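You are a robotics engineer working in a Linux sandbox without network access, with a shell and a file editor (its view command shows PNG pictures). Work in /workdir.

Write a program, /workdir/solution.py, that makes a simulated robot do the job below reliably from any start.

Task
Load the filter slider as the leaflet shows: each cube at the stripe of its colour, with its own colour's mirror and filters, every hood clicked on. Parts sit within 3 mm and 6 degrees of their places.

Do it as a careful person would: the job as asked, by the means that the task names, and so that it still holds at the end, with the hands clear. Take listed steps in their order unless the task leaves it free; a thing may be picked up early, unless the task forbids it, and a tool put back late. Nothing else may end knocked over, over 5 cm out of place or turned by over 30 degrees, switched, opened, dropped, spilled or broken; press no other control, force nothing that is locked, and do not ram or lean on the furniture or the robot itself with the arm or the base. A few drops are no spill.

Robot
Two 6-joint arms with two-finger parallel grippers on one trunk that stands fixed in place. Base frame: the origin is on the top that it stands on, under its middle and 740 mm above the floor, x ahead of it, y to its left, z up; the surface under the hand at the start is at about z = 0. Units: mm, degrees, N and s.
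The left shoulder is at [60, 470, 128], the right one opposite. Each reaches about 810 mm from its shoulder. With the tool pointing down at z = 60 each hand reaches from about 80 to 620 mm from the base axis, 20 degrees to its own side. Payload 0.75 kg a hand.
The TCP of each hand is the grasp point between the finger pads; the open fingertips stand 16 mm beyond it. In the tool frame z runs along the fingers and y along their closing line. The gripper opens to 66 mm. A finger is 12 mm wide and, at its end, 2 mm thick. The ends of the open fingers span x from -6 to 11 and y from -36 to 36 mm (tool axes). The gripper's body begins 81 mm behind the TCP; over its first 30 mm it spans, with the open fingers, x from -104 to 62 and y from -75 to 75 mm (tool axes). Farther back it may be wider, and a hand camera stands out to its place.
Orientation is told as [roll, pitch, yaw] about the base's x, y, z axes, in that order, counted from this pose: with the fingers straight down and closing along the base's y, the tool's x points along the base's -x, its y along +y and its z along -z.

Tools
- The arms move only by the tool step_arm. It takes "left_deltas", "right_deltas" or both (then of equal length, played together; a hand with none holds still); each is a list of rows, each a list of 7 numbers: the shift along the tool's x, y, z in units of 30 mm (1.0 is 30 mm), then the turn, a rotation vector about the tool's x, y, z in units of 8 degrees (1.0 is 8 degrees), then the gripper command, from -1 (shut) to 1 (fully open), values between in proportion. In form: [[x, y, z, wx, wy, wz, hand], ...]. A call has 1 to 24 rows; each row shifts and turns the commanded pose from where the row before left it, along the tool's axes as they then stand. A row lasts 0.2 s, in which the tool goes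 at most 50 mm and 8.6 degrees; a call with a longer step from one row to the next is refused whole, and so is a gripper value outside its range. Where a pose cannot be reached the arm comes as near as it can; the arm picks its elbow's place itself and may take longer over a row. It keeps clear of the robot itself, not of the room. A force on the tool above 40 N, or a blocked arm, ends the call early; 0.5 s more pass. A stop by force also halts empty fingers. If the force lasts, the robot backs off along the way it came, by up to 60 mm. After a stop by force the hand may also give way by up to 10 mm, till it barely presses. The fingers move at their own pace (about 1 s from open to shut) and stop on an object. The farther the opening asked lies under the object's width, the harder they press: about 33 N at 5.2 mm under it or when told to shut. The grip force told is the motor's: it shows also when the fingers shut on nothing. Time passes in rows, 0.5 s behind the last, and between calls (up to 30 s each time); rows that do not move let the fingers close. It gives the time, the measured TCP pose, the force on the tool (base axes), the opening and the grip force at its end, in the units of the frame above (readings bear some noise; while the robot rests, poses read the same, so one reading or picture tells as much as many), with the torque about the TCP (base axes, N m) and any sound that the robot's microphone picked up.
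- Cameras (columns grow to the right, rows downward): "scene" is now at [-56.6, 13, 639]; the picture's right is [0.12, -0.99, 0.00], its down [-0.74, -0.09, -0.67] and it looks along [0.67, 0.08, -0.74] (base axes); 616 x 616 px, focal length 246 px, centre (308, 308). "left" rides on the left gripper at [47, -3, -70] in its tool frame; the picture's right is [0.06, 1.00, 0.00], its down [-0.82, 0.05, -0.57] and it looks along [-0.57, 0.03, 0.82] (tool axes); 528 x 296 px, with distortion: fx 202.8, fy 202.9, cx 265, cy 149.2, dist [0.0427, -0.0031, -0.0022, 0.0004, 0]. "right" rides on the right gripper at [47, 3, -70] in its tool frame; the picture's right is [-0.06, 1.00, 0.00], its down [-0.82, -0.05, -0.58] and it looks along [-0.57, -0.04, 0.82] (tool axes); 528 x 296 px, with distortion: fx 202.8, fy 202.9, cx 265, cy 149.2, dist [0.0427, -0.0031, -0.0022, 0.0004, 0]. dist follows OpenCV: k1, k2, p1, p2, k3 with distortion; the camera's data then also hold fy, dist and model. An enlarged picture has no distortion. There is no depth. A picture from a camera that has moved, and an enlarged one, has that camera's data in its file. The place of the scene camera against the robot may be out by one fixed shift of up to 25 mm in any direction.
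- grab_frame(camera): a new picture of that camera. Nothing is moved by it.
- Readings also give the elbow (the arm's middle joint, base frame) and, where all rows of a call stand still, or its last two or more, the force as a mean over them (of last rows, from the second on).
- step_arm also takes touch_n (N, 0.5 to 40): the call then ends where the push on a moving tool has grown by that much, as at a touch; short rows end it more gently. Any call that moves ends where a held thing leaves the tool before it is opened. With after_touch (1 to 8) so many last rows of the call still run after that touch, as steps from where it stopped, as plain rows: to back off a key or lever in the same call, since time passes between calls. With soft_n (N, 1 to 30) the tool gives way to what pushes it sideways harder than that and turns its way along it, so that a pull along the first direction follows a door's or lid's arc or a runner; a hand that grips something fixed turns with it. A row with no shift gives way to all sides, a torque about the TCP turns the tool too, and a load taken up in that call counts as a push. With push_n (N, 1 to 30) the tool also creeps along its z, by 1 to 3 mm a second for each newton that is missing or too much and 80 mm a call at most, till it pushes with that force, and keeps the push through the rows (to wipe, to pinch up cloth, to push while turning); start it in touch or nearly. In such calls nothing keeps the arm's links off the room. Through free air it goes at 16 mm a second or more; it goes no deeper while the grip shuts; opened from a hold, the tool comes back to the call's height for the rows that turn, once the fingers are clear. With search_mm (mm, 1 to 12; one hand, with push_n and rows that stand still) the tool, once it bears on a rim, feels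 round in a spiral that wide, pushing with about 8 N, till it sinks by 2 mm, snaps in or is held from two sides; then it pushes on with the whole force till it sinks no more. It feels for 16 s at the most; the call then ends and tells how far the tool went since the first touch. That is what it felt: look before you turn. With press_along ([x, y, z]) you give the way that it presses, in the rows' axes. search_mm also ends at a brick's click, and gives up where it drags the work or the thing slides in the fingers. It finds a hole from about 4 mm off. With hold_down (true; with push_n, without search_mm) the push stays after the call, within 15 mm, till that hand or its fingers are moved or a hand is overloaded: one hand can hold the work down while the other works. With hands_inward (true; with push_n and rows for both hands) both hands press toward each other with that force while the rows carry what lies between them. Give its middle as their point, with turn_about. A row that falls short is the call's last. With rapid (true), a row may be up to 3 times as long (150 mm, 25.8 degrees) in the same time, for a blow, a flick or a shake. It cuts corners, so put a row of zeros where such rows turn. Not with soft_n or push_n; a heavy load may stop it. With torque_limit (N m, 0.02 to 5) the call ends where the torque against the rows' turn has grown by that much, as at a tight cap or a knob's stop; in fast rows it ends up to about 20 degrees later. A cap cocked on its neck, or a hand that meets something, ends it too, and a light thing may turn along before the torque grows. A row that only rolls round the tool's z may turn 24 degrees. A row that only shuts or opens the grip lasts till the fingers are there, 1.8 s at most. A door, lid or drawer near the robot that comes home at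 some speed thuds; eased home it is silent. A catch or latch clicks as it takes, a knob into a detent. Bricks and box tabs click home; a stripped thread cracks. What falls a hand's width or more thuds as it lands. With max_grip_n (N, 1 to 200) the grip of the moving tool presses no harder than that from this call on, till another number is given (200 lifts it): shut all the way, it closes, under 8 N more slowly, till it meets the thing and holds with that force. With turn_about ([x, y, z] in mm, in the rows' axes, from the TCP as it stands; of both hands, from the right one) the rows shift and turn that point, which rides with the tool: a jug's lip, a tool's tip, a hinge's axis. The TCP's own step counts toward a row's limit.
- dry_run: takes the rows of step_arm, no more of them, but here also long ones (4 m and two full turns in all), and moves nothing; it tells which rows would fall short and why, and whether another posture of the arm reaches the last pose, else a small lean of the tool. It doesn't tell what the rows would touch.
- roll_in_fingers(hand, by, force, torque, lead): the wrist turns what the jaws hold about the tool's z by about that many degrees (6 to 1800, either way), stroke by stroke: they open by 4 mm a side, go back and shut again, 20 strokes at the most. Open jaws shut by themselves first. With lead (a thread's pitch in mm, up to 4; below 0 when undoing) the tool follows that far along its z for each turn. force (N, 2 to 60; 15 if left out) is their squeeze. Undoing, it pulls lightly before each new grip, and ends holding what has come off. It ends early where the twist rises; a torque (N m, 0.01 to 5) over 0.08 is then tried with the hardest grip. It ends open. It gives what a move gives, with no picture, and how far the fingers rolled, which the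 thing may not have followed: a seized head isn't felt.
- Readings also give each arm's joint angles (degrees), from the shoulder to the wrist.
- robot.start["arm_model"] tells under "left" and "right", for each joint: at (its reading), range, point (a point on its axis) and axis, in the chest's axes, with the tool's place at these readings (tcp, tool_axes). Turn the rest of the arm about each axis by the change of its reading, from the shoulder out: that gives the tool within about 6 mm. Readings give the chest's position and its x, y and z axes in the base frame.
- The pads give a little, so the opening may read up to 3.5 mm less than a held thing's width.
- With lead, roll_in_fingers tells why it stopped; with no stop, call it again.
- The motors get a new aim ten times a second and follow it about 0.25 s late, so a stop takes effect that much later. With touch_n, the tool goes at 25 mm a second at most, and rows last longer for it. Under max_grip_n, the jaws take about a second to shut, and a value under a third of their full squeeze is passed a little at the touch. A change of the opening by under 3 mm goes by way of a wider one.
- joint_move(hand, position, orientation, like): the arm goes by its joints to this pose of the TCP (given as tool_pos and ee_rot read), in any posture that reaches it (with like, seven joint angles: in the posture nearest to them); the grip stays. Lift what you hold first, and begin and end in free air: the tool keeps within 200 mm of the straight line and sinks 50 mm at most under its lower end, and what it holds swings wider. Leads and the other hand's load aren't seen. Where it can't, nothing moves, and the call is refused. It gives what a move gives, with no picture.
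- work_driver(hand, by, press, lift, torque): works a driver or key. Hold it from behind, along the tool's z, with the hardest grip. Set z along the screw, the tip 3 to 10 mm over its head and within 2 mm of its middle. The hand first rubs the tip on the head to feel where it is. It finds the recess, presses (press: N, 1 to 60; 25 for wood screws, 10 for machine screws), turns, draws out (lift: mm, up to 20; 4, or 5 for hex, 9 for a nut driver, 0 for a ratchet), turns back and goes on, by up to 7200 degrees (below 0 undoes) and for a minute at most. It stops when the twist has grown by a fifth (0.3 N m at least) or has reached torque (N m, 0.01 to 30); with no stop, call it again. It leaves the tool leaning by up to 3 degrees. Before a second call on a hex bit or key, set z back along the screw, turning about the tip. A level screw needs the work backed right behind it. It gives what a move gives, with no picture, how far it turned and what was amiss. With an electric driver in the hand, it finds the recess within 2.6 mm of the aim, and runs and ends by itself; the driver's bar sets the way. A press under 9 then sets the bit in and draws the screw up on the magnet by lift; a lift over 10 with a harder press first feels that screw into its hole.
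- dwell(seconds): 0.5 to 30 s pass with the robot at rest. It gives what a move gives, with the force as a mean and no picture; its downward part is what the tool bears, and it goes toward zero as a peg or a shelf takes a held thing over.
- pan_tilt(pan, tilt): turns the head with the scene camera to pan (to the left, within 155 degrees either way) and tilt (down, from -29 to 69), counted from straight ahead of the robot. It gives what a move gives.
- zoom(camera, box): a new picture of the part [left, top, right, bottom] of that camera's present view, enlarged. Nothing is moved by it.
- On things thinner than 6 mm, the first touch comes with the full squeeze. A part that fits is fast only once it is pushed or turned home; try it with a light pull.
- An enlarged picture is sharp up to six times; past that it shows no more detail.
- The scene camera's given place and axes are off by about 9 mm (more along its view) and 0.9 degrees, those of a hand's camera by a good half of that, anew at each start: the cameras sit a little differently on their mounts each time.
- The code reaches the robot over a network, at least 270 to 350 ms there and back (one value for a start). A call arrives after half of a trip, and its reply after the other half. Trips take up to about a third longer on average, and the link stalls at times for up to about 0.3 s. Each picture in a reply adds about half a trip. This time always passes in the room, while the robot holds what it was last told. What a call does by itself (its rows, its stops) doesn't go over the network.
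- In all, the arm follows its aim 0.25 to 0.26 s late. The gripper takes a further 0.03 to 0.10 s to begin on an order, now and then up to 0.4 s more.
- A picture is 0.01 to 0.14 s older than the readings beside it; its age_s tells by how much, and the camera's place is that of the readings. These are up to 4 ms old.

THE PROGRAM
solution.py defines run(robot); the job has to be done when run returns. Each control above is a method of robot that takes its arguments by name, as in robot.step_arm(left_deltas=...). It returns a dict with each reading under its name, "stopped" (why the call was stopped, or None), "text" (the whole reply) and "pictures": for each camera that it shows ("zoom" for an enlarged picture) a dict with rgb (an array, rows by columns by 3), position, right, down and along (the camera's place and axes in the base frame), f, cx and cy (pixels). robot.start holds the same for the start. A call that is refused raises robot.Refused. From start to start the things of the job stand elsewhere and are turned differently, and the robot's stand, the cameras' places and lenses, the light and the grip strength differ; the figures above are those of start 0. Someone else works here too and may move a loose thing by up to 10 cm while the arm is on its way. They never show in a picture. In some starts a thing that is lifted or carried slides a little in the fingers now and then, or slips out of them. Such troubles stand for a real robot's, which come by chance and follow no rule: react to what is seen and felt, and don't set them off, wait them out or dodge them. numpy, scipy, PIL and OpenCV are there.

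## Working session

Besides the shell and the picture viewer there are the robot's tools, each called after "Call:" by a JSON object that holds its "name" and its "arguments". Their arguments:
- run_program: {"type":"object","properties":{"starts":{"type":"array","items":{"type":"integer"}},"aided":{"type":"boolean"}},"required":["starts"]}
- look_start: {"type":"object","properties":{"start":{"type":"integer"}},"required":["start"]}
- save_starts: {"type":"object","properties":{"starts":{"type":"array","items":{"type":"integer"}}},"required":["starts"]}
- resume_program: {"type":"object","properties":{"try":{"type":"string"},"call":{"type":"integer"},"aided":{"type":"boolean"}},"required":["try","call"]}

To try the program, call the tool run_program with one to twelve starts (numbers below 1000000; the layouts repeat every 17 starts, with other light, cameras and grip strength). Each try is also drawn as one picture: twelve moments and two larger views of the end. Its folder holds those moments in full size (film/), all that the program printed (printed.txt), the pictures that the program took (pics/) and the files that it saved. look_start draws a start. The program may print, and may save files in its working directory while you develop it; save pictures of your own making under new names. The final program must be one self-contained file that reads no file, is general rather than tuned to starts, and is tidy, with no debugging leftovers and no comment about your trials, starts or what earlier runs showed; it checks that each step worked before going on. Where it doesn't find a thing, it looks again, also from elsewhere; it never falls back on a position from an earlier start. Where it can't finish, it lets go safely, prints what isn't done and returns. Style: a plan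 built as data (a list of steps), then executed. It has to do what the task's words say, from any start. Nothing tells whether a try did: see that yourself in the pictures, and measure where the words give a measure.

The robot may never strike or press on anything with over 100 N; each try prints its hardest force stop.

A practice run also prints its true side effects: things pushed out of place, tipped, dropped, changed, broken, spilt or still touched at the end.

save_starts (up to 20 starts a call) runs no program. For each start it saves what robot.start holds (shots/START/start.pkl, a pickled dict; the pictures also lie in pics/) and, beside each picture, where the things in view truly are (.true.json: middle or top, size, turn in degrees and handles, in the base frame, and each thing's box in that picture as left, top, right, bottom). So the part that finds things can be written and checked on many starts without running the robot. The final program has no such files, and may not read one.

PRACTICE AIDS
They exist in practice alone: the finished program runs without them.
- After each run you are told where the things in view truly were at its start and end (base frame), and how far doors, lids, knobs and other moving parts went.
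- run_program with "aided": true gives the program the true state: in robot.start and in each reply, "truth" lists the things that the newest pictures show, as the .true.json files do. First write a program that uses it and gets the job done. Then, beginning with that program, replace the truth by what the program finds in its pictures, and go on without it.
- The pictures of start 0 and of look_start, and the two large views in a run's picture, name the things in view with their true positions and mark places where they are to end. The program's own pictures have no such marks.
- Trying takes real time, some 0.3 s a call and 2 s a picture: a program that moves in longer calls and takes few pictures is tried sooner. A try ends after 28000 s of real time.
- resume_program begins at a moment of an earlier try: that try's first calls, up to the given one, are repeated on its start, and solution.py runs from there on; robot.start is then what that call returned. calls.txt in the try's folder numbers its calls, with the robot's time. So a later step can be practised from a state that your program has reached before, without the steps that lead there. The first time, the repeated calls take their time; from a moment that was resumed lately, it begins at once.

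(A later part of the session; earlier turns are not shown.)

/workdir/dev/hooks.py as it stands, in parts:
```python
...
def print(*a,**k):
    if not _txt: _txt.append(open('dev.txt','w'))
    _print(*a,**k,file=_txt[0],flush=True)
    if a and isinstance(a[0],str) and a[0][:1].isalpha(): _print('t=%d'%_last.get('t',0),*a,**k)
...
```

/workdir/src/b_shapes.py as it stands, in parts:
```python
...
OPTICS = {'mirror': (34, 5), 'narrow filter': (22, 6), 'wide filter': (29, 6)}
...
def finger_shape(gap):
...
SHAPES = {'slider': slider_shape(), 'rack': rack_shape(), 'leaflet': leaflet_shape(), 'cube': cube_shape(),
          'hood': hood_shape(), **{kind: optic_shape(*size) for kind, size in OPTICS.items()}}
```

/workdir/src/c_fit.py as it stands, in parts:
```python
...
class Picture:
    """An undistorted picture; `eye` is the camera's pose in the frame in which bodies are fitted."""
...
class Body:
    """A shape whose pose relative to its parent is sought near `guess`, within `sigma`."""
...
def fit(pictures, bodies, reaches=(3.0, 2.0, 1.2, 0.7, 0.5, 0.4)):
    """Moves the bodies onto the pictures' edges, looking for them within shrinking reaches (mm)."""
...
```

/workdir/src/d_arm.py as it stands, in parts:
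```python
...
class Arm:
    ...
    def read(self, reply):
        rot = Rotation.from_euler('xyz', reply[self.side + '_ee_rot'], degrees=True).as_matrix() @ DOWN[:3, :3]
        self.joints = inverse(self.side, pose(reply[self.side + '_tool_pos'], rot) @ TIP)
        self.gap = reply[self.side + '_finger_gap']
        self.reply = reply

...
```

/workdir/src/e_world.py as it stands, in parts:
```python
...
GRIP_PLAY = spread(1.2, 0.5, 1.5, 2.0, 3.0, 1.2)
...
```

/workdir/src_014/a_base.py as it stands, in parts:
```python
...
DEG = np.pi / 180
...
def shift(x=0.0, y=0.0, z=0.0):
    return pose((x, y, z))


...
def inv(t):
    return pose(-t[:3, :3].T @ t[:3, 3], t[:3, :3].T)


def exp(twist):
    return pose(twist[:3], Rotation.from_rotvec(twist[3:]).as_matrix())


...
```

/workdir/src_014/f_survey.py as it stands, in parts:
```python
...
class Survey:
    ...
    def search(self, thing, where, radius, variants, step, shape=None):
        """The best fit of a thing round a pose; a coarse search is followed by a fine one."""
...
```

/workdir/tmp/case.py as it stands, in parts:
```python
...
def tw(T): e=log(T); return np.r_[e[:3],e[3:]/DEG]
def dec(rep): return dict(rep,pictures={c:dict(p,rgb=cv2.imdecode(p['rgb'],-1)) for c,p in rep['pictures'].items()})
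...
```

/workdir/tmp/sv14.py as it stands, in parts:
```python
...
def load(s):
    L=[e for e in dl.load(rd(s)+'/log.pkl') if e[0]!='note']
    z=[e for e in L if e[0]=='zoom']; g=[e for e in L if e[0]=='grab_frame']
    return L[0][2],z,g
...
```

View /workdir/runs/015_start205/film.png

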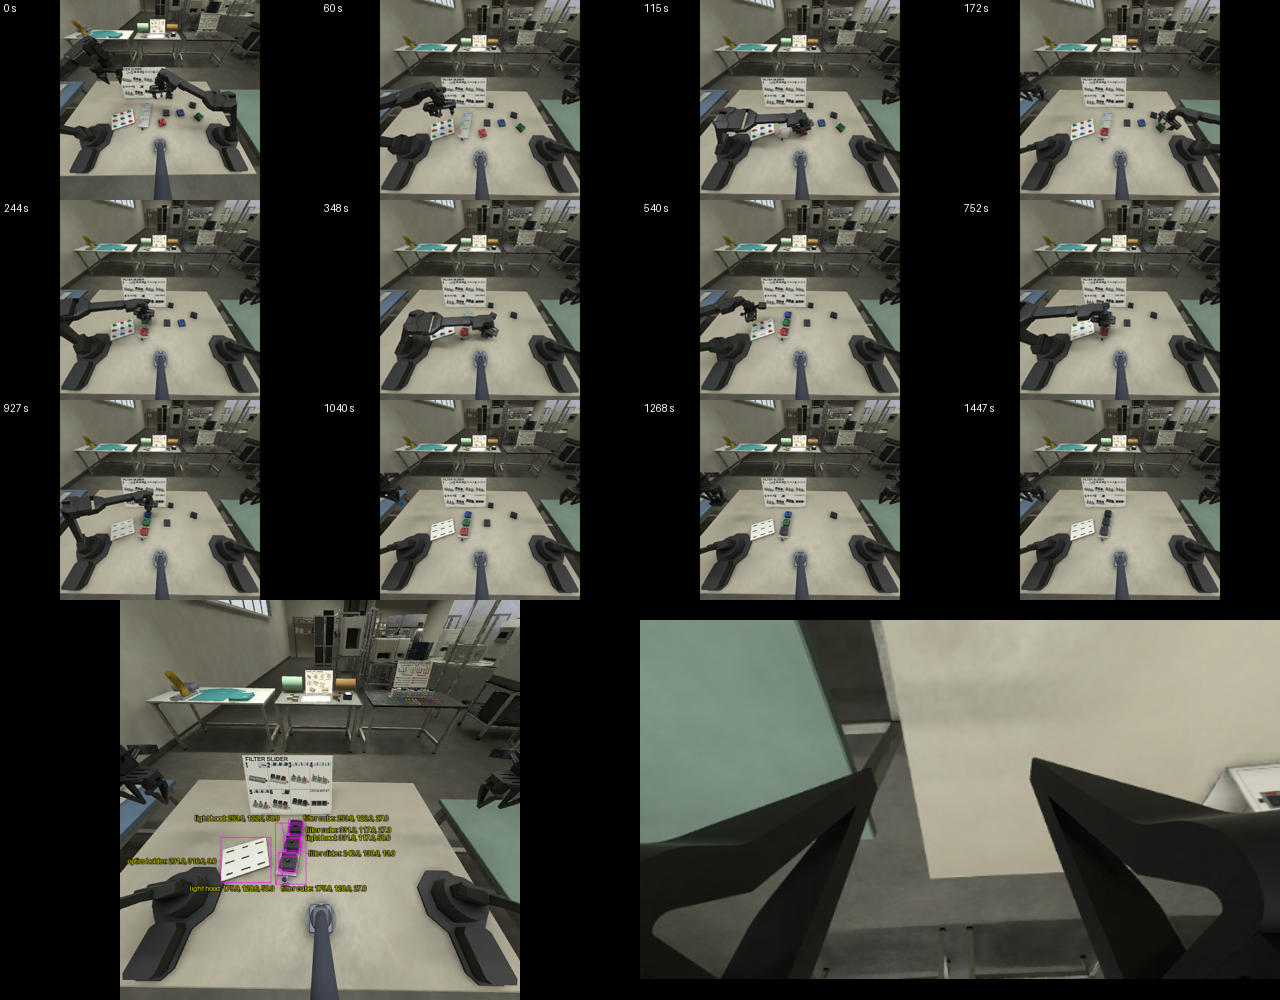

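```bash
cd /workdir && cat tmp/case.py tmp/sv.py dev/devlog.py dev/ov.py tmp/held.py tmp/slides.py; ls runs | tail -12; cat runs/015_start205/printed.txt | head -60
```

```text
exec(open('/workdir/tmp/sv.py').read())
import pickle,time
np.set_printoptions(precision=2)
def tw(T): e=log(T); return np.r_[e[:3],e[3:]/DEG]
def dec(rep): return dict(rep,pictures={c:dict(p,rgb=cv2.imdecode(p['rgb'],-1)) for c,p in rep['pictures'].items()})
class Case:
    def __init__(s,start,note,zoom): s.start,s.d,s.z=start,note,zoom; s.__dict__.update(note)
    def zoom(s,**kw): return dec(s.z)
    def make(s):
        w=World(s); d=s.d['world']
        for a,v in zip(w.arms,d['arms']): vars(a).update(copy.deepcopy(v))
        w.things=[Thing(t['kind']) for t in d['things']]
        ob=lambda i:None if i is None else w.chart if i=='chart' else w.arms[i[1]] if isinstance(i,tuple) else w.things[i]
        for t,v in zip(w.things,d['things']): vars(t).update(v,parent=ob(v['parent']))
        w.slider,w.rack,w.leaflet=w.things[:3]; w.rows={ob(i):r for i,r in d['rows']}; w.doubt=d['doubt'].copy(); w.chart.local=d['chart']; w.pockets=d['pockets']
        return w,w.arms[s.arm],w.things[s.thing]
def cases(run):
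    L=dl.load(glob.glob('/workdir/runs/'+run)[0]+'/log.pkl',decode=False); st=dec(L[0][2]); out={}
    for k,e in enumerate(L):
        if e[0]=='note' and e[1]['tag']=='case':
            z=next((x for x in L[k:k+4] if x[0]=='zoom'),None)
            if z: out[e[1]['data']['n']]=Case(st,e[1]['data'],z[2])
    return out
import sys,glob; sys.path.insert(0,'/workdir/dev')
import devlog as dl
exec('\n'.join(open(f).read() for f in sorted(glob.glob('/workdir/src/*.py'))))
np.set_printoptions(precision=1,suppress=True,linewidth=200)
def rd(s): return glob.glob('/workdir/runs/01[23]_start%d'%s)[0]
def load(s):
    L=[e for e in dl.load(rd(s)+'/log.pkl') if e[0]!='note']
    z=[e for e in L if e[0]=='zoom']; g=[e for e in L if e[0]=='grab_frame']
    return L[0][2],z,g
def mosaic_of(z):
    P=[e[2]['pictures']['zoom'] for e in z]
    d=dict(P[0]); d['rgb']=np.vstack([np.hstack([p['rgb'] for p in P[4*j:4*j+4]]) for j in range(2)])
    p=Picture(d); p.eye=p.told; return p
def tiles_eq(z,full):
    P=[e[2]['pictures']['zoom'] for e in z]; out=[]
    for e,p in zip(z,P):
        l,t,r,b=e[1]['box']; ref=full['rgb'][t:b,l:r].astype(float); sm=cv2.resize(p['rgb'],ref.shape[1::-1],interpolation=cv2.INTER_AREA).astype(float)
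        ok=(ref.max(2)<245)&(sm.max(2)<245)&(sm.min(2)>20)
        out.append(np.clip(p['rgb']*np.median(ref[ok]/sm[ok]),0,255).astype(np.uint8))
    d=dict(P[0]); d['rgb']=np.vstack([np.hstack(out[4*j:4*j+4]) for j in range(2)])
    p=Picture(d); p.eye=p.told; return p
def draw(pic,bodies,scale=1):
    im=cv2.resize(pic.rgb,None,fx=scale,fy=scale,interpolation=cv2.INTER_CUBIC)
    for b in bodies:
        if not b.matched: continue
        i,l,uv,n,side=edge_samples(pic,b,bodies)
        if not len(i): continue
        off,tr=seek_edges(pic,uv,n,side,3)
        for p,o,t in zip(uv,off,tr):
            cv2.circle(im,tuple(np.rint(((p+.5)*scale-.5)*16).astype(int)),14,(255,255,0) if t>.25 and abs(o)<1.1 else (255,0,255),-1,cv2.LINE_AA,4)
    return im
class Fake:
    def __init__(s,n): s.start,s.z,s.g=load(n)
    def grab_frame(s,camera): return s.g[0][2]
    def zoom(s,camera,box):
        for e in s.z:
            if list(e[1]['box'])==[int(v) for v in box]: return e[2]
        p=dict(s.z[0][2]['pictures']['zoom']); l,t,r,b=[int(v) for v in box]
        p['rgb']=cv2.resize(s.g[0][2]['pictures']['scene']['rgb'][t:b,l:r],(616,616),interpolation=cv2.INTER_CUBIC); return {'pictures':{'zoom':p}}
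"""Development only: records every call and reply of a try."""
import pickle, cv2, numpy as np
class Recorder:
    def __init__(self, robot, path='log.pkl'):
        self._r = robot; self._f = open(path, 'wb'); self.Refused = robot.Refused; self.start = robot.start
        self._dump('start', {}, robot.start)
    def _dump(self, name, kw, rep):
        if isinstance(rep, dict):
            rep = dict(rep)
            rep['pictures'] = {c: dict(p, rgb=cv2.imencode('.png', p['rgb'])[1]) for c, p in rep.get('pictures', {}).items()}
        pickle.dump((name, kw, rep), self._f); self._f.flush()
    def note(self, tag, data):
        self._dump('note', {'tag': tag, 'data': data}, None)
    def __getattr__(self, name):
        fn = getattr(self._r, name)
        def call(**kw):
            try:
                rep = fn(**kw)
            except self.Refused as e:
                self._dump(name, kw, 'REFUSED ' + str(e)); raise
            self._dump(name, kw, rep); return rep
        return call
def load(path, decode=True):
    out = []
    with open(path, 'rb') as f:
        while True:
            try: name, kw, rep = pickle.load(f)
            except (EOFError, pickle.UnpicklingError): break
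            if decode and isinstance(rep, dict):
                for p in rep['pictures'].values(): p['rgb'] = cv2.imdecode(p['rgb'], -1)
            out.append((name, kw, rep))
    return out
def sheet(ims, cols, path, scale=1.0):
    h = max(i.shape[0] for i in ims); w = max(i.shape[1] for i in ims)
    rows = (len(ims) + cols - 1) // cols
    g = np.zeros((rows * h, cols * w, 3), np.uint8)
    for k, i in enumerate(ims):
        g[k // cols * h:k // cols * h + i.shape[0], k % cols * w:k % cols * w + i.shape[1]] = i
    if scale != 1: g = cv2.resize(g, None, fx=scale, fy=scale, interpolation=cv2.INTER_AREA if scale < 1 else cv2.INTER_CUBIC)
    cv2.imwrite(path, g[..., ::-1])
def plot(panels, path, w=1300, h=170):
    """panels: list of (title, [(xs, ys, colour, line?)])"""
    ims = []
    for title, series in panels:
        im = np.full((h, w, 3), 255, np.uint8)
        X = np.concatenate([s[0] for s in series]); Y = np.concatenate([s[1] for s in series])
        fx = lambda x: 45 + (np.asarray(x) - X.min()) / max(np.ptp(X), 1e-9) * (w - 55)
        fy = lambda y: h - 8 - (np.asarray(y) - Y.min()) / max(np.ptp(Y), 1e-9) * (h - 16)
        st = min((s for s in (.05, .1, .2, .5, 1, 2, 5, 10, 20, 50, 100) if np.ptp(Y) / s < 7), default=200)
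        for y in np.arange(np.ceil(Y.min() / st) * st, Y.max(), st):
            cv2.line(im, (45, int(fy(y))), (w, int(fy(y))), (220,) * 3); cv2.putText(im, '%g' % round(y, 2), (2, int(fy(y)) + 4), 0, .4, (0, 0, 0))
        for xs, ys, c, line in series:
            P = np.rint(np.c_[fx(xs), fy(ys)]).astype(np.int32)
            if line: cv2.polylines(im, [P], False, c, 1, cv2.LINE_AA)
            for p in P: cv2.circle(im, tuple(p), 1 if line else 2, c, -1)
        cv2.putText(im, title, (50, 14), 0, .5, (0, 0, 0)); im[-1] = 0; ims.append(im)
    sheet(ims, 1, path)
import sys,cv2,glob; sys.path.insert(0,'/workdir/dev'); import devlog as dl
ims=[]
for a in sys.argv[3:]:
    r,ns=a.split(':'); d=sorted(glob.glob('/workdir/runs/%s'%(r if '_' in r else '*_start'+r)))[-1]
    ims+=[cv2.imread('%s/ov/%03d.jpg'%(d,int(n)))[...,::-1] for n in ns.split(',')]
dl.sheet(ims,int(sys.argv[1]),'/workdir/tmp/a.png',float(sys.argv[2]))
exec(open('/workdir/tmp/case.py').read())
import os
W=float(sys.argv[1]); NC=int(sys.argv[2])
for k in OPTICS: SHAPES[k].weights=SHAPES[k].weights*(1+(W-1)*np.abs(SHAPES[k].tangents[:,1]))
if not os.path.exists('tmp/heldcases.pkl'):
    out=[]
    for s in (200,201,202,203,205,206):
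        for n,c in cases('015_start%d'%s).items():
            w,arm,t=c.make(); h=w.held(arm)
            if h and h.kind in OPTICS and t.kind=='cube' and (len(c.args)<2 or n%4==0):
                out.append((s,n,h.kind,h.local,arm.pose,arm.pose@arm.mount,arm.gap,c.z,len(c.args)<2))
    pickle.dump(out,open('tmp/heldcases.pkl','wb'))
H=pickle.load(open('tmp/heldcases.pkl','rb'))
def soft(pic,body,bodies):
    index,local,uv,normal,side=edge_samples(pic,body,bodies)
    if not len(index): return 0,0
    per=pic.f/np.median(local[:,2]); off,tr=seek_edges(pic,uv,normal,side,0.4*per); w=body.shape.weights[index]
    return (w*tr*np.exp(-.5*(off/max(1.0,.22*per))**2)).sum(),w.sum()
def options(pic,kind,local,tip,gap):
    fingers=Body(finger_shape(gap),tip,matched=False,margin=1.5)
    body=Body(SHAPES[kind],tip@local,GRIP_PLAY); fit([pic],[body,fingers],(2.5,1.5,1.0,0.6)); out=[body]
    moves=apply(turn('x',90),disc(14,1.5))@local[:3,:3]; swings=[inv(local)@turn('y',a)@local for a in steps_within(24,4)]
    b0=Body(SHAPES[kind],tip@local,GRIP_PLAY)
    for m in sweep(pic,b0,[b0,fingers],moves,swings,1.5,NC):
        b=Body(SHAPES[kind],tip@local@m,GRIP_PLAY*(1.5,1,1.5,1,1,1)); fit([pic],[b,fingers],(2.25,1.5,.9,.6,.6,.4)); out.append(b)
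    return [(inv(tip)@b.pose,b.found,b.seen,*soft(pic,b,[b,fingers])) for b in out]
rng=np.random.default_rng(0); res=[]; t0=time.time()
for s,n,kind,local,tip,eye,gap,z,first in H:
    pic=Picture(dec(z)['pictures']['zoom'],eye)
    if s==205 and 117<=n<=139: prior=local; local=None
    else:
        prior=exp(np.array([rng.uniform(-5,5),0,-rng.uniform(1,9),0,rng.uniform(-8,8)*DEG,0]))@local
    res.append((s,n,first,gap,local,options(pic,kind,local,tip,gap) if local is not None else None,prior,options(pic,kind,prior,tip,gap)))
pickle.dump(res,open('tmp/heldres_%g_%d.pkl'%(W,NC),'wb')); print(len(res),time.time()-t0)
exec(open('/workdir/tmp/case.py').read())
NM={'cube':'filter cube','hood':'light hood'}
for run in sys.argv[1:]:
    C=cases(run); last=None; print(run)
    for n,c in C.items():
        w,arm,t=c.make(); h=w.held(arm)
        if not h:
            if c.fn=='see' and len(c.args)>1:
                tr=[u for u in c.z['truth'] if u['name']==NM.get(t.kind,t.kind)]
                u=min(tr,key=lambda u:norm(t.corners().mean(0)-u['centre'])); off=np.array(u['centre'])-t.corners(0,c.args[1]).mean(0)
            last=None; continue
        tr=[u for u in c.z['truth'] if u['name']==NM.get(h.kind,h.kind)]
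        if not tr: continue
        u=min(tr,key=lambda u:norm(h.corners().mean(0)-u['centre']))
        d=np.array(u['centre'])-h.corners().mean(0); tilt=lean_of(h.pose)
        if abs(d[2]-off[2])>3.2 or abs(u['tilt']-tilt)>2.6: print('  ',n,h,'w',round(arm.gap),'lean %.0f'%(180-lean_of(arm.pose)),'truth-est',(d-off).round(),'tilt',u['tilt'],'est %.0f'%tilt,'t',round(c.z.get('time',0)))
013_start115
013_start116
014_start102
014_start105
014_start108
014_start112
015_start200
015_start201
015_start202
015_start203
015_start205
015_start206
t=69 red cube: the red cube does not show where it was expected
t=996 blue wide filter: the blue wide filter does not go into its place
t=1031 blue wide filter: the rack does not show where it was expected
t=1257 green hood: the green cube does not show where it was expected
```

```bash
cd /workdir && grep -n "" runs/015_start205/dev.txt | sed -n '/blue wide filter/,+70p' | cut -c1-170 | head -90
```

```text
257:  > take left blue wide filter lean 0 w 6 t=829
258:      113 see blue wide filter 62/62 143/157 t 835 gap 22.3 F [4.3, -5.5, 0.2]
259:      114 see blue wide filter 8/8 114/155 t 838 gap 22.3 F [-0.9, 1.3, 3.6]
260:       settle True 1s [ 0.14  0.47  0.65  0.07 -0.16  0.22]
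261:      115 see blue wide filter 7/8 133/156 t 842 gap 22.3 F [3.1, -3.1, 1.8]
262:       settle True 1s [ 0.29 -0.35  0.71 -0.01  0.09  0.7 ]
263:     held 116 held 83/117 [-0.38  0.07  1.51  0.21  0.07  0.68] gap 4.7 offsets [-0.58  0.06 -0.43  1.63  0.71 -2.83]
264:  > insert left blue wide filter blue cube  t=849
265:      117 see blue cube 125/150 374/440 106/130 t 858 gap 4.7 F [-6.3, 8.0, -1.8]
266:      118 see blue cube 74/77 276/388 108/127 t 861 gap 4.7 F [0.8, -2.1, 3.7]
267:       lower miss [-0.56  0.28  1.86  0.2  -0.01 -0.14] t 864 gap 4.7 F [-2.8, 4.7, 6.3]
268:       settle True 0s [-0.56  0.28  1.86  0.2  -0.01 -0.14]
269:      119 see blue cube 72/75 272/350 115/129 t 864 gap 4.7 F [-2.8, 4.7, 6.3]
270:       lower miss [-1.52  2.02 11.85  0.75  0.77 -0.37] t 868 gap 5.0 F [-4.5, 3.8, 17.9]
271:      120 see blue cube 70/75 272/346 87/126 t 868 gap 5.0 F [-4.5, 3.8, 17.9]
272:       lower miss [-2.21  1.2   2.91  0.62  0.45 -0.2 ] t 870 gap 4.6 F [6.0, -7.4, 3.4]
273:       settle False 10s [ 0.97  0.72  1.34 -0.17  0.39 -0.08]
274:      121 see blue cube 74/79 248/326 106/128 t 880 gap 4.6 F [1.4, -4.7, 15.4]
275:       settle False 11s [ 0.71  1.09  0.44 -0.14  0.84  0.02]
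276:      122 see blue cube 71/75 250/332 111/129 t 891 gap 4.6 F [1.4, -5.4, 19.8]
277:       settle True 4s [ 0.16  0.54 -0.48 -0.17 -0.12 -0.18]
278:      123 see blue cube 71/75 256/329 98/132 t 894 gap 4.6 F [-7.0, 4.1, 12.8]
279:       lower miss [ 0.04  1.6   7.42  0.62  0.18 -0.06] t 898 gap 4.6 F [-9.1, 7.3, 22.9]
280:       HELD change [ 0.73 -0.45 -0.5  -0.55 -1.86 -0.4 ] None
281:      124 see blue cube 71/74 244/328 94/114 t 898 gap 4.6 F [-9.1, 7.3, 22.9]
282:       lower miss [ 0.28  0.13 -2.72  0.03 -0.5  -0.39] t 900 gap 4.6 F [3.6, -9.8, 6.4]
283:       settle False 10s [-1.5  -1.35 -1.1  -0.05 -0.29 -0.18]
284:      125 see blue cube 76/76 271/353 97/130 t 910 gap 4.6 F [-1.5, -0.7, -2.7]
285:       settle True 5s [ 0.53  0.03 -2.02  0.78 -0.22 -0.07]
286:      126 see blue cube 68/73 240/327 98/130 t 915 gap 4.6 F [-5.7, 6.2, -1.6]
287:       lower miss [ 0.39  1.24  6.1   0.47  0.43 -0.38] t 918 gap 4.6 F [-0.9, -0.7, 14.0]
288:      127 see blue cube 70/74 265/324 107/131 t 918 gap 4.6 F [-0.9, -0.7, 14.0]
289:       lower miss [ 3.33  0.88 -1.53  0.29 -0.18 -0.07] t 921 gap 4.6 F [-5.0, 4.3, -0.5]
290:       settle True 4s [ 0.41  0.48 -0.51 -0.03  0.65 -0.46]
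291:      128 see blue cube 69/73 229/318 97/132 t 924 gap 4.6 F [-2.3, -1.5, -5.1]
292:       settle True 11s [-0.56 -0.45  0.07  0.37 -0.5   0.23]
293:      129 see blue cube 73/77 284/377 91/127 t 935 gap 4.6 F [-3.8, 6.9, 6.5]
294:       settle True 9s [-0.32  0.26 -1.46 -0.47  0.09 -0.02]
295:      130 see blue cube 71/76 259/362 94/127 t 944 gap 4.6 F [6.5, -9.1, -1.0]
296:       settle True 2s [-0.29  0.16 -1.44 -0.41  0.95 -0.05]
297:      131 see blue cube 70/75 260/358 104/128 t 947 gap 4.6 F [6.7, -8.7, -1.2]
298:       lower miss [-1.89  1.08  8.41  0.52  0.54 -0.05] t 950 gap 4.6 F [-7.1, 7.6, 7.1]
299:      132 see blue cube 73/77 265/359 99/129 t 950 gap 4.6 F [-7.1, 7.6, 7.1]
300:       lower miss [-0.73 -1.24  0.39 -0.03  0.17  0.23] t 953 gap 4.6 F [-6.4, 7.5, -1.7]
301:       settle True 1s [-0.3  -0.33 -0.42  0.04 -0.06 -0.36]
302:      133 see blue cube 74/74 243/324 100/129 t 954 gap 4.6 F [-7.9, 9.1, -0.6]
303:       lower miss [-1.8   2.39  9.17  0.78  0.63  0.13] t 958 gap 4.6 F [2.9, -2.0, 16.7]
304:       HELD change [ 0.05 -0.23 -0.04 -0.23 -0.25 -0.28] 86/116 vs 83/130
305:      134 see blue cube 74/75 247/321 98/126 t 958 gap 4.6 F [2.9, -2.0, 16.7]
306:       lower miss [ 1.04  0.67 -0.8  -0.02 -0.03  0.06] t 960 gap 4.6 F [8.1, -10.1, -0.7]
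307:       settle True 6s [-0.07  0.34  0.59  0.18  0.04 -0.24]
308:      135 see blue cube 76/79 235/319 105/130 t 967 gap 4.6 F [5.4, -8.4, -0.6]
309:       settle False 11s [-1.15  1.15  0.18  0.42  0.61 -0.36]
310:      136 see blue cube 73/76 243/330 104/129 t 977 gap 4.6 F [-1.1, -0.2, 3.7]
311:       settle True 10s [ 0.49  0.25 -0.38 -0.49 -0.17  0.28]
312:      137 see blue cube 71/73 228/321 103/129 t 987 gap 4.6 F [-2.3, 0.8, -1.4]
313:       settle True 6s [ 0.33 -0.12  0.2  -0.7   0.48  0.39]
314:      138 see blue cube 70/72 215/321 112/128 t 993 gap 4.6 F [-0.1, -2.9, -4.7]
315:       lower miss [-2.03  2.11  8.76  0.6   0.39 -0.41] t 997 gap 4.6 F [-1.7, 0.5, 11.7]
316:      139 see blue cube 72/75 241/330 100/128 t 997 gap 4.6 F [-1.7, 0.5, 11.7]
317:blue wide filter: the blue wide filter does not go into its place
318:  > regroup t=996
319:     map [('slider', [254.0, 130.0, 0.0]), ('rack', [200.0, 317.0, 0.0]), ('leaflet', [434.0, 158.0, 0.0]), ('hood', [342.0, -321.0, 0.0]), ('hood', [459.0, -107.0, 0
320:  > insert left blue wide filter rack  t=1005
321:       HELD change [-4.04 -0.23 -8.43 -0.81  3.25 -2.13] 121/127 vs 75/113
322:      140 see rack 49/49 126/127 t 1021 gap 4.6 F [-1.1, 0.9, 2.3]
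323:      141 see rack 32/32 120/127 t 1024 gap 4.6 F [-5.3, 4.4, 0.0]
324:       lower miss [-1.97 -0.4   0.43  0.13  0.26 -0.03] t 1027 gap 4.6 F [-1.2, 1.1, 2.9]
325:       settle True 1s [-0.43 -0.19  0.58  0.1  -0.03 -0.02]
326:      142 see rack 22/22 118/128 t 1028 gap 4.6 F [1.3, -2.6, -0.7]
327:       lower miss [-0.15 -0.94  4.58 -0.29  0.18  0.31] t 1031 gap 4.6 F [0.2, 1.4, 19.9]
329:blue wide filter: the rack does not show where it was expected
330:  > regroup t=1031
331:     map [('slider', [255.0, 127.0, 0.0]), ('rack', [202.0, 314.0, 0.0]), ('leaflet', [436.0, 155.0, 0.0]), ('hood', [343.0, -324.0, 0.0]), ('hood', [461.0, -110.0, 0
332:  > insert left blue wide filter blue cube  t=1039
333:      144 see blue cube 181/233 327/432 93/125 t 1056 gap 4.6 F [-7.8, 9.5, -3.3]
334:      145 see blue cube 83/83 230/336 119/128 t 1060 gap 4.6 F [-0.5, 1.0, 1.7]
335:       lower miss [ 0.63 -1.76 -1.3  -0.25  0.01 -0.08] t 1063 gap 4.6 F [-3.7, 3.8, 1.0]
336:       settle True 1s [-0.47  0.08 -1.56  0.18  0.28 -0.05]
337:      146 see blue cube 82/82 206/300 117/128 t 1064 gap 4.6 F [0.8, -1.1, 2.5]
338:       lower miss [-0.02  0.69  2.52  0.15  0.05  0.34] t 1068 gap 4.6 F [1.3, -0.8, 4.5]
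339:      147 see blue cube 83/83 215/283 78/101 t 1068 gap 4.6 F [1.3, -0.8, 4.5]
340:       lower miss [ 0.41  0.74  1.49 -0.02 -0.26  0.05] t 1072 gap 4.6 F [-0.9, 0.6, 5.1]
341:  > inspect blue wide filter t=1077
342:     SEAT [-0.07  0.05 -0.04 -0.4  -0.25 -0.73] False 52/75 vs 55/72
343:      148 see_seated blue wide filter 55/72 t 1081 gap 66.3 F [7.9, -10.7, -0.6]
344:  > do hood red t=1081
345:  > take left hood lean 0 w 56 t=1081
346:      149 see hood 212/214 t 1092 gap 66.3 F [-7.9, 19.2, -3.8]
347:      150 see hood 212/214 t 1095 gap 66.3 F [1.4, -3.6, 4.1]
```

```bash
cd /workdir && python dev/ov.py 3 0.66 205:113,114,115,116,117,118,119,120,121
```

```text
(no output)
```

View /workdir/tmp/a.png

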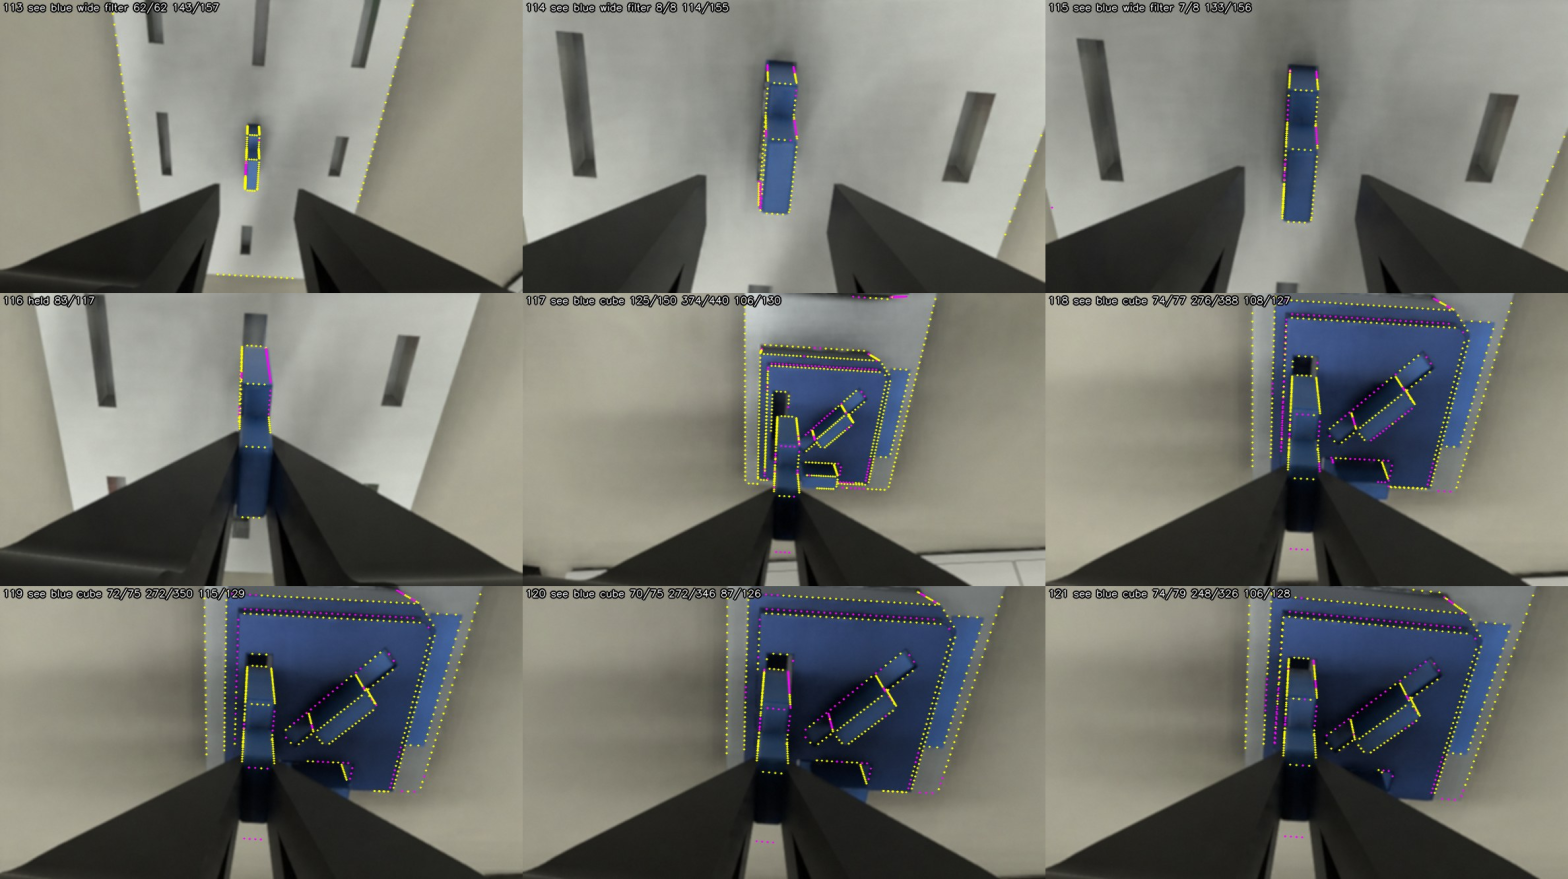

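```bash
cd /workdir && grep -l "left the tool" runs/*/printed.txt runs/*/dev.txt runs/*/calls.txt 2>/dev/null; grep -h -B12 -A4 "left the tool" runs/*/dev.txt | cut -c1-200 | head -80; cat tmp/held2.py tmp/held3.py
```

```text
runs/014_start112/printed.txt
runs/014_start112/dev.txt
       settle True 0s [-0.23 -0.28 -0.04  0.13 -0.04 -0.34]
      119 see red wide filter 155/216 62/117 t 781 gap 29.6 F [8.3, -14.1, 0.4]
       settle True 5s [ 0.32 -0.36 -0.06 -0.05 -0.    0.04]
     held 120 held 74/131 [ 0.15 10.96 -8.88 28.2  -0.55 -0.35] gap 15.0 offsets [-0.89  0.14  0.57  1.85 -2.05  0.53]
  > insert left red wide filter red cube  t=793
      121 see red cube 493/591 162/243 77/127 t 802 gap 15.0 F [0.1, -2.0, 4.9]
      122 see red cube 27/82 70/191 119/133 t 807 gap 15.0 F [-6.7, 11.3, -3.4]
red wide filter: the red cube does not show where it was expected
  > regroup t=806
     map [('slider', [315.0, -20.0, 0.0]), ('rack', [307.0, 304.0, 0.0]), ('leaflet', [463.0, -8.0, 0.0]), ('hood', [424.0, -332.0, 0.0]), ('hood', [412.0, -484.0, 0.0]), ('hood', [295.0, -201.0, 0.0]
  > insert left red wide filter red cube  t=820
    SOUND heard: thud
red wide filter: the left arm was stopped: stopped in row 7 (left hand): the held thing left the tool; the commanded pose is now the measured one
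  > regroup t=834
     map [('slider', [315.0, -20.0, 0.0]), ('rack', [307.0, 304.0, 0.0]), ('leaflet', [463.0, -8.0, 0.0]), ('hood', [424.0, -332.0, 0.0]), ('hood', [412.0, -484.0, 0.0]), ('hood', [295.0, -201.0, 0.0]
red wide filter: the red wide filter is not in sight
  > regroup t=839
exec(open('/workdir/tmp/case.py').read())
for f in sys.argv[1:]:
  R=pickle.load(open(f,'rb'))
  for name,sc in (('found',lambda o:o[1]-.3*o[2]),('found.5',lambda o:o[1]-.5*o[2]),('soft',lambda o:o[3]-.2*o[4]),('soft.3',lambda o:o[3]-.3*o[4])):
    for bias in (0,.04,.08,.15):
        def pick(op): 
            b=max(op[1:],key=sc); return b if sc(b)>sc(op[0])+bias*op[0][2] else op[0]
        bad=lambda a,b:np.abs(tw(inv(a)@b)/(1.6,1.2,2.5,4,4,4)).max()>1
        fs=[(r[0],r[1]) for r in R if r[4] is not None and bad(r[5][0][0],pick(r[5])[0])]
        ms=[(r[0],r[1]) for r in R if r[4] is not None and bad(r[5][0][0],pick(r[7])[0])]
        real=[round(tw(inv(r[6])@pick(r[7])[0])[2]) for r in R if r[4] is None]
        print(f[-8:],name,bias,'false',len(fs),'missed',len(ms),'of',len(R),real,fs[:4] if bias==.08 else '')
exec(open('/workdir/tmp/case.py').read())
R=pickle.load(open('tmp/heldres_5_5.pkl','rb'))
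sc=lambda o:(o[3]-.3*o[4])/o[4]*100
for r in R[:60]:
    if r[4] is None or not r[2]: continue
    ref=r[5][0]; b=max(r[7],key=sc); near=min(r[7],key=lambda o:norm(tw(inv(ref[0])@o[0])))
    print(r[0],r[1],'gap %.0f'%r[3],'ref %.0f'%sc(ref),'| best %.0f'%sc(b),tw(inv(ref[0])@b[0])[[0,2,4]],'| nearest %.0f'%sc(near),tw(inv(ref[0])@near[0])[[0,2,4]],'| prior',tw(inv(ref[0])@r[6])[[0,2,4]])
```

```bash
cd /workdir && cat > tmp/held4.py <<'E'
exec(open('/workdir/tmp/case.py').read())
W=float(sys.argv[1]); MG=float(sys.argv[2])
for k in OPTICS: SHAPES[k].weights=SHAPES[k].weights*(1+(W-1)*np.abs(SHAPES[k].tangents[:,1]))
H=pickle.load(open('tmp/heldcases.pkl','rb'))
def options(pic,kind,local,tip,gap):
    fingers=Body(finger_shape(gap+1.0),tip,matched=False,margin=MG); out=[]
    for d in (0,-2.5,2.5,5,7.5,10,12.5):
        b=Body(SHAPES[kind],shift(z=-d)@tip@local,GRIP_PLAY); fit([pic],[b,fingers],(1.8,1.2,.8,.6,.5)); out.append((inv(tip)@b.pose,b.found,b.seen,d))
    return out
rng=np.random.default_rng(0); res=[]; t0=time.time()
for s,n,kind,local,tip,eye,gap,z,first in H:
    pic=Picture(dec(z)['pictures']['zoom'],eye)
    real=(s==205 and 117<=n<=139)
    prior=inv(tip)@shift(z=rng.uniform(4,9))@tip@exp(np.array([rng.uniform(-.7,.7),0,0,0,rng.uniform(-2,2)*DEG,0]))@local
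    res.append((s,n,first,gap,local,options(pic,kind,local,tip,gap),prior,options(pic,kind,prior,tip,gap),real,tip))
pickle.dump(res,open('tmp/h4_%g_%g.pkl'%(W,MG),'wb')); print(len(res),time.time()-t0)
E
cat > tmp/held5.py <<'E'
exec(open('/workdir/tmp/case.py').read())
for f in sys.argv[1:]:
  R=pickle.load(open(f,'rb'))
  for name,sc in (('found.3',lambda o:o[1]-.3*o[2]),('found.5',lambda o:o[1]-.5*o[2]),('share',lambda o:o[1]/max(o[2],60)*150)):
    for bias in (0,5,10,15):
        def pick(op): 
            b=max(op[1:],key=sc); return b if sc(b)>sc(op[0])+bias else op[0]
        bad=lambda a,b:np.abs(tw(inv(a)@b)/(1.6,1.2,2.5,4,4,4)).max()>1
        ok=[r for r in R if not r[8]]
        fs=[(r[0],r[1],round(tw(inv(r[5][0][0])@pick(r[5])[0])[2])) for r in ok if bad(r[5][0][0],pick(r[5])[0])]
        ms=[(r[0],r[1]) for r in ok if bad(pick(r[5])[0],pick(r[7])[0])]
        real=[round(tw(inv(r[4])@pick(r[5])[0])[2]) for r in R if r[8]]
        print(f[-10:],name,bias,'switch',len(fs),'missed',len(ms),'of',len(R),real,fs[:8] if bias==10 else '')
E
(python tmp/held4.py 4 0.8 & python tmp/held4.py 1 0.8; wait); python tmp/held5.py tmp/h4_4_0.8.pkl tmp/h4_1_0.8.pkl; python tmp/slides.py 015_start201 015_start202 015_start206 | grep -v hood | head -40
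```

```text
113 59.335180044174194
113 61.35085344314575
_4_0.8.pkl found.3 0 switch 24 missed 21 of 113 [-8, -7, 0, -13, 4, 3] 
_4_0.8.pkl found.3 5 switch 14 missed 22 of 113 [-8, -7, 0, -13, 4, -1] 
_4_0.8.pkl found.3 10 switch 9 missed 26 of 113 [-8, -7, 0, 0, 4, -1] [(200, 52, 5), (202, 39, 4), (202, 56, -4), (202, 60, -5), (202, 100, -3), (205, 60, 3), (205, 80, 3), (206, 48, 4)]
_4_0.8.pkl found.3 15 switch 5 missed 34 of 113 [0, -7, 0, 0, 4, -1] 
_4_0.8.pkl found.5 0 switch 23 missed 20 of 113 [-8, -7, 0, -3, 4, -1] 
_4_0.8.pkl found.5 5 switch 13 missed 21 of 113 [-8, -7, 0, -3, 4, -1] 
_4_0.8.pkl found.5 10 switch 8 missed 27 of 113 [-8, -7, 0, 0, 4, -1] [(202, 39, 4), (202, 56, -4), (202, 60, -5), (202, 100, -3), (205, 60, 3), (205, 80, 3), (206, 48, 4), (206, 115, 3)]
_4_0.8.pkl found.5 15 switch 6 missed 31 of 113 [0, -7, 0, 0, 4, -1] 
_4_0.8.pkl share 0 switch 23 missed 19 of 113 [-8, -7, 0, -3, 4, -4] 
_4_0.8.pkl share 5 switch 12 missed 18 of 113 [-8, -7, 0, -3, 4, -1] 
_4_0.8.pkl share 10 switch 8 missed 26 of 113 [-8, -7, 0, 0, 4, -1] [(202, 39, 4), (202, 56, -4), (202, 60, -5), (202, 100, -3), (205, 60, 3), (205, 80, 3), (206, 108, -4), (206, 115, 3)]
_4_0.8.pkl share 15 switch 3 missed 34 of 113 [0, -7, 0, 0, 4, -1] 
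_1_0.8.pkl found.3 0 switch 15 missed 26 of 113 [0, -3, 0, 3, 0, 0] 
_1_0.8.pkl found.3 5 switch 8 missed 33 of 113 [0, -3, 0, 0, 0, 0] 
_1_0.8.pkl found.3 10 switch 5 missed 48 of 113 [0, 0, 0, 0, 0, 0] [(201, 121, -6), (202, 39, 3), (206, 93, 3), (206, 102, 3), (206, 115, 3)]
_1_0.8.pkl found.3 15 switch 3 missed 58 of 113 [0, 0, 0, 0, 0, 0] 
_1_0.8.pkl found.5 0 switch 12 missed 21 of 113 [0, -3, 0, -3, 0, 0] 
_1_0.8.pkl found.5 5 switch 8 missed 27 of 113 [0, -3, 0, 0, 0, 0] 
_1_0.8.pkl found.5 10 switch 5 missed 41 of 113 [0, 0, 0, 0, 0, 0] [(201, 121, -6), (202, 39, 3), (206, 93, 3), (206, 102, 3), (206, 115, 3)]
_1_0.8.pkl found.5 15 switch 3 missed 56 of 113 [0, 0, 0, 0, 0, 0] 
_1_0.8.pkl share 0 switch 16 missed 23 of 113 [-12, -7, 0, -3, -4, -5] 
_1_0.8.pkl share 5 switch 11 missed 31 of 113 [0, -7, 0, 0, 0, -5] 
_1_0.8.pkl share 10 switch 6 missed 42 of 113 [0, -7, 0, 0, 0, 0] [(201, 121, -6), (202, 39, 3), (205, 72, -3), (206, 93, 3), (206, 102, 3), (206, 115, 3)]
_1_0.8.pkl share 15 switch 3 missed 49 of 113 [0, -7, 0, 0, 0, 0] 
015_start201
   5 red cube w 55 lean 0 truth-est [-0. -1. -7.] tilt 2 est 0 t 0
   27 blue cube w 56 lean 16 truth-est [-5. -1. -4.] tilt 1 est 0 t 0
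   28 blue cube w 56 lean 14 truth-est [-3. -2. -3.] tilt 3 est 0 t 0
   29 blue cube w 56 lean 14 truth-est [-2.  0.  1.] tilt 3 est 0 t 0
   121 blue wide filter w 5 lean 2 truth-est [-1. -2. -5.] tilt 1 est 0 t 0
   122 blue wide filter w 5 lean 1 truth-est [-0. -2. -6.] tilt 1 est 0 t 0
   123 blue wide filter w 5 lean 0 truth-est [ 0. -1. -5.] tilt 1 est 1 t 0
015_start202
   27 blue cube w 56 lean 8 truth-est [-4.  1. -5.] tilt 2 est 0 t 0
   41 red mirror w 4 lean 2 truth-est [-1. -1. -4.] tilt 1 est 1 t 0
   51 green mirror w 4 lean 3 truth-est [ 1. -0. -4.] tilt 1 est 0 t 0
   53 green mirror w 4 lean 3 truth-est [ 1.  0. -4.] tilt 2 est 0 t 0
   54 green mirror w 4 lean 3 truth-est [ 1. -1. -5.] tilt 1 est 1 t 0
   55 green mirror w 4 lean 2 truth-est [ 2. -1. -5.] tilt 1 est 0 t 0
   56 green mirror w 4 lean 3 truth-est [ 2. -1. -5.] tilt 1 est 0 t 0
   58 green mirror w 4 lean 2 truth-est [ 2. -1. -4.] tilt 1 est 1 t 0
   59 green mirror w 4 lean 4 truth-est [ 2. -1. -5.] tilt 2 est 1 t 0
   60 green mirror w 4 lean 3 truth-est [ 2. -1. -6.] tilt 2 est 1 t 0
   61 green mirror w 4 lean 3 truth-est [ 2. -2. -4.] tilt 2 est 1 t 0
   76 red narrow filter w 15 lean 0 truth-est [-4.  1.  1.] tilt 3 est 0 t 0
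   104 blue narrow filter w 5 lean 8 truth-est [-2.  1. -6.] tilt 1 est 1 t 0
   105 blue narrow filter w 5 lean 7 truth-est [-1.  2. -3.] tilt 2 est 1 t 0
   106 blue narrow filter w 5 lean 7 truth-est [-0.  2. -5.] tilt 4 est 1 t 0
015_start206
   36 red mirror w 4 lean 1 truth-est [-9. -1.  3.] tilt 2 est 0 t 0
   65 red narrow filter w 5 lean 1 truth-est [-2. -1.  3.] tilt 1 est 1 t 0
   72 green narrow filter w 5 lean 2 truth-est [-4.  0.  3.] tilt 8 est 0 t 0
   73 green narrow filter w 5 lean 2 truth-est [-3. -0.  3.] tilt 7 est 1 t 0
   74 green narrow filter w 5 lean 2 truth-est [-4. -1.  2.] tilt 6 est 1 t 0
   75 green narrow filter w 5 lean 4 truth-est [-3. -1.  2.] tilt 5 est 1 t 0
   76 green narrow filter w 5 lean 4 truth-est [-3. -2.  2.] tilt 4 est 1 t 0
   87 blue narrow filter w 5 lean 10 truth-est [-2. -0. -4.] tilt 2 est 2 t 0
   96 red wide filter w 5 lean 2 truth-est [-2.  0. -4.] tilt 1 est 0 t 0
```

```bash
cd /workdir && cat > tmp/lags.py <<'E'
import sys,glob,re,numpy as np
for f in sorted(glob.glob('/workdir/runs/%s/dev.txt'%sys.argv[1])):
    cur=None; out=[]
    prev=''
    for l in open(f):
        if '> insert' in l: cur=[l.split('insert')[1].split('t=')[0].strip()]; out.append(cur)
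        elif '> ' in l and not '> insert' in l: cur=None
        elif cur is not None and 'lower miss' in l:
            v=[float(x) for x in re.search(r'\[(.*?)\]',l).group(1).split()]; F=eval(l.split('F ')[1])
            cur.append('(%.1f %.1f z%.1f F%d)'%(v[0],v[1],v[2],F[2]))
        elif cur is not None and 'settle' in l:
            if cur[-1].startswith('('): cur.pop()
            if cur[-1]!='|': cur.append('|')
    for c in out:
        if re.search(sys.argv[2],c[0]): print(f.split('start')[1][:3],' '.join(c)[:230])
E
python tmp/lags.py '015*' 'mirror|filter' | sed 's/left //;s/right //;s/ cube//'
```

```text
200 red mirror red | (-0.7 0.2 z0.2 F4) (-0.4 0.4 z0.5 F6)
200 green mirror green | (-0.2 0.1 z1.4 F3) (-0.7 0.5 z2.1 F12)
200 blue mirror blue | (0.4 -0.2 z0.4 F3) (-0.6 0.3 z1.2 F5)
200 red narrow filter red | (0.3 0.5 z0.3 F3) (0.1 0.1 z0.8 F4)
200 green narrow filter green | (-0.3 0.4 z-1.1 F3) (-0.5 0.3 z0.4 F8)
200 blue narrow filter blue | (-0.4 0.0 z-0.1 F5) (0.2 0.3 z0.3 F6)
200 red wide filter red | (-0.8 -0.8 z-1.2 F0) (0.5 0.3 z0.4 F7)
200 green wide filter green | (0.2 0.0 z1.6 F4) (0.2 -0.2 z0.6 F2)
200 blue wide filter blue | (1.2 -0.4 z-0.4 F3) (1.0 -0.2 z1.3 F7)
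201 red mirror red | (0.3 0.4 z2.5 F-1) (0.3 5.4 z16.1 F12)
201 green mirror green | (0.3 0.6 z0.5 F0) (0.3 0.7 z2.1 F4)
201 blue mirror blue | (-0.0 0.0 z-0.5 F3) (-0.1 -0.2 z-0.3 F4)
201 red narrow filter red | (-0.2 -0.5 z3.8 F1) | (-0.7 0.6 z-1.3 F2) (-0.5 0.3 z1.1 F3)
201 green narrow filter green | (0.2 0.3 z0.9 F0) (-0.1 -1.2 z2.6 F4)
201 blue narrow filter blue | (1.5 -2.9 z4.5 F11) | (1.2 -0.8 z-0.5 F3) (0.6 -1.7 z2.7 F10)
201 red wide filter red | (2.1 0.6 z7.2 F0) | (0.3 0.4 z-0.2 F0) (0.5 -0.2 z2.7 F9)
201 green wide filter green | (-0.3 -0.2 z0.7 F0) (-0.2 0.6 z2.8 F7)
201 blue wide filter blue | (0.2 -0.5 z0.1 F4) (0.3 0.4 z1.6 F8)
202 red mirror red | (-0.4 0.8 z0.9 F0) (1.2 1.7 z7.2 F14)
202 green mirror green | (-0.4 1.0 z4.3 F1) | (0.2 0.9 z4.9 F3) | (0.6 1.9 z-1.3 F4) (0.7 1.1 z5.1 F9)
202 blue mirror blue | (-0.1 -0.2 z0.9 F-1) (0.8 1.3 z5.3 F10)
202 red narrow filter red | (0.7 1.5 z6.4 F5) | (-0.0 0.7 z-0.5 F-3) (0.3 0.3 z2.0 F9)
202 green narrow filter green | (2.2 -0.0 z6.4 F2) | (-0.1 -0.2 z-0.1 F-1) (0.1 0.4 z1.1 F3)
202 blue narrow filter blue | (1.6 -0.1 z3.4 F3) (1.3 0.8 z4.2 F1)
202 red wide filter red | (0.4 0.5 z2.0 F1) (0.6 0.4 z3.7 F4)
202 green wide filter green | (-0.3 0.4 z1.1 F0) (0.3 0.7 z3.8 F8)
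202 blue wide filter blue | (0.3 0.2 z-0.1 F0) (1.2 1.1 z4.6 F9)
203 red mirror red | (0.0 0.2 z3.1 F3) (0.1 0.0 z2.4 F4)
203 green mirror green | (-0.1 0.1 z-0.4 F2) (-0.1 0.1 z1.0 F8)
203 blue mirror blue | (-0.2 -0.1 z0.6 F3) (0.2 -0.8 z2.1 F12)
203 red narrow filter red | (1.3 -1.5 z7.4 F5) | (0.0 -0.3 z0.6 F1) (-2.3 -0.4 z4.9 F8)
203 green narrow filter green | (-0.2 0.2 z-0.5 F3) (-0.5 -0.2 z2.0 F7)
203 blue narrow filter blue | (-0.3 0.1 z-1.4 F3) (-0.4 -0.2 z1.8 F8)
203 red wide filter red | (0.1 0.0 z1.9 F0) (0.8 -0.1 z2.1 F3)
203 green wide filter green | (-0.4 -0.9 z0.8 F0) (0.4 0.3 z1.6 F6)
203 blue wide filter blue | (-0.2 -0.6 z-0.8 F2) (0.2 -0.1 z1.2 F11)
205 red mirror red | (0.8 -0.3 z-1.3 F3) (1.0 0.1 z3.5 F14)
205 green mirror green | (0.4 0.2 z-1.7 F2) (0.5 0.5 z5.4 F14)
205 blue mirror blue | (0.2 0.4 z2.5 F4) (-0.0 0.1 z3.2 F6)
205 red narrow filter red | (-0.0 0.0 z-0.1 F3) (0.3 -0.0 z3.2 F10)
205 green narrow filter green | (1.1 2.5 z5.3 F13) | (-0.2 -0.3 z0.9 F2) (-0.2 0.1 z1.8 F8)
205 blue narrow filter blue | (-0.7 -0.1 z-0.0 F3) (-0.3 0.3 z3.4 F7)
205 red wide filter red | (0.8 -0.4 z2.2 F3) (0.9 1.0 z7.0 F14)
205 green wide filter green | (-0.2 -0.1 z1.1 F4) (0.4 -0.1 z0.9 F5)
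205 blue wide filter blue | (-1.5 2.0 z11.8 F17) | (0.0 1.6 z7.4 F22) | (0.4 1.2 z6.1 F14) | (-1.9 1.1 z8.4 F7) | (-1.8 2.4 z9.2 F16) | (-2.0 2.1 z8.8 F11)
205 blue wide filter rack | (-0.1 -0.9 z4.6 F19)
205 blue wide filter blue | (-0.0 0.7 z2.5 F4) (0.4 0.7 z1.5 F5)
206 red mirror red | (-0.1 0.5 z1.6 F4) (-0.3 0.2 z2.3 F4)
206 green mirror green | (-0.9 0.4 z2.1 F3) (0.5 0.6 z4.0 F7)
206 blue mirror blue | (0.4 0.2 z-1.8 F2) (0.6 0.1 z4.5 F1)
206 red narrow filter red | (-0.2 0.4 z1.0 F-1) (0.2 0.5 z3.9 F5)
206 green narrow filter green | (-0.3 -0.2 z1.7 F-1) (0.1 0.7 z4.7 F5)
206 blue narrow filter blue | (0.4 1.1 z4.6 F4) (0.4 1.0 z3.1 F4)
206 red wide filter red | (0.2 -0.2 z0.9 F0) (0.5 0.8 z6.1 F10)
206 green wide filter green | (-0.3 0.1 z7.0 F2) | (-0.8 1.4 z9.8 F7) | (-1.0 0.1 z1.8 F3) (1.2 -0.2 z4.1 F10)
206 blue wide filter blue | (-0.1 -0.0 z2.4 F3) (0.6 -0.7 z7.3 F2)
```

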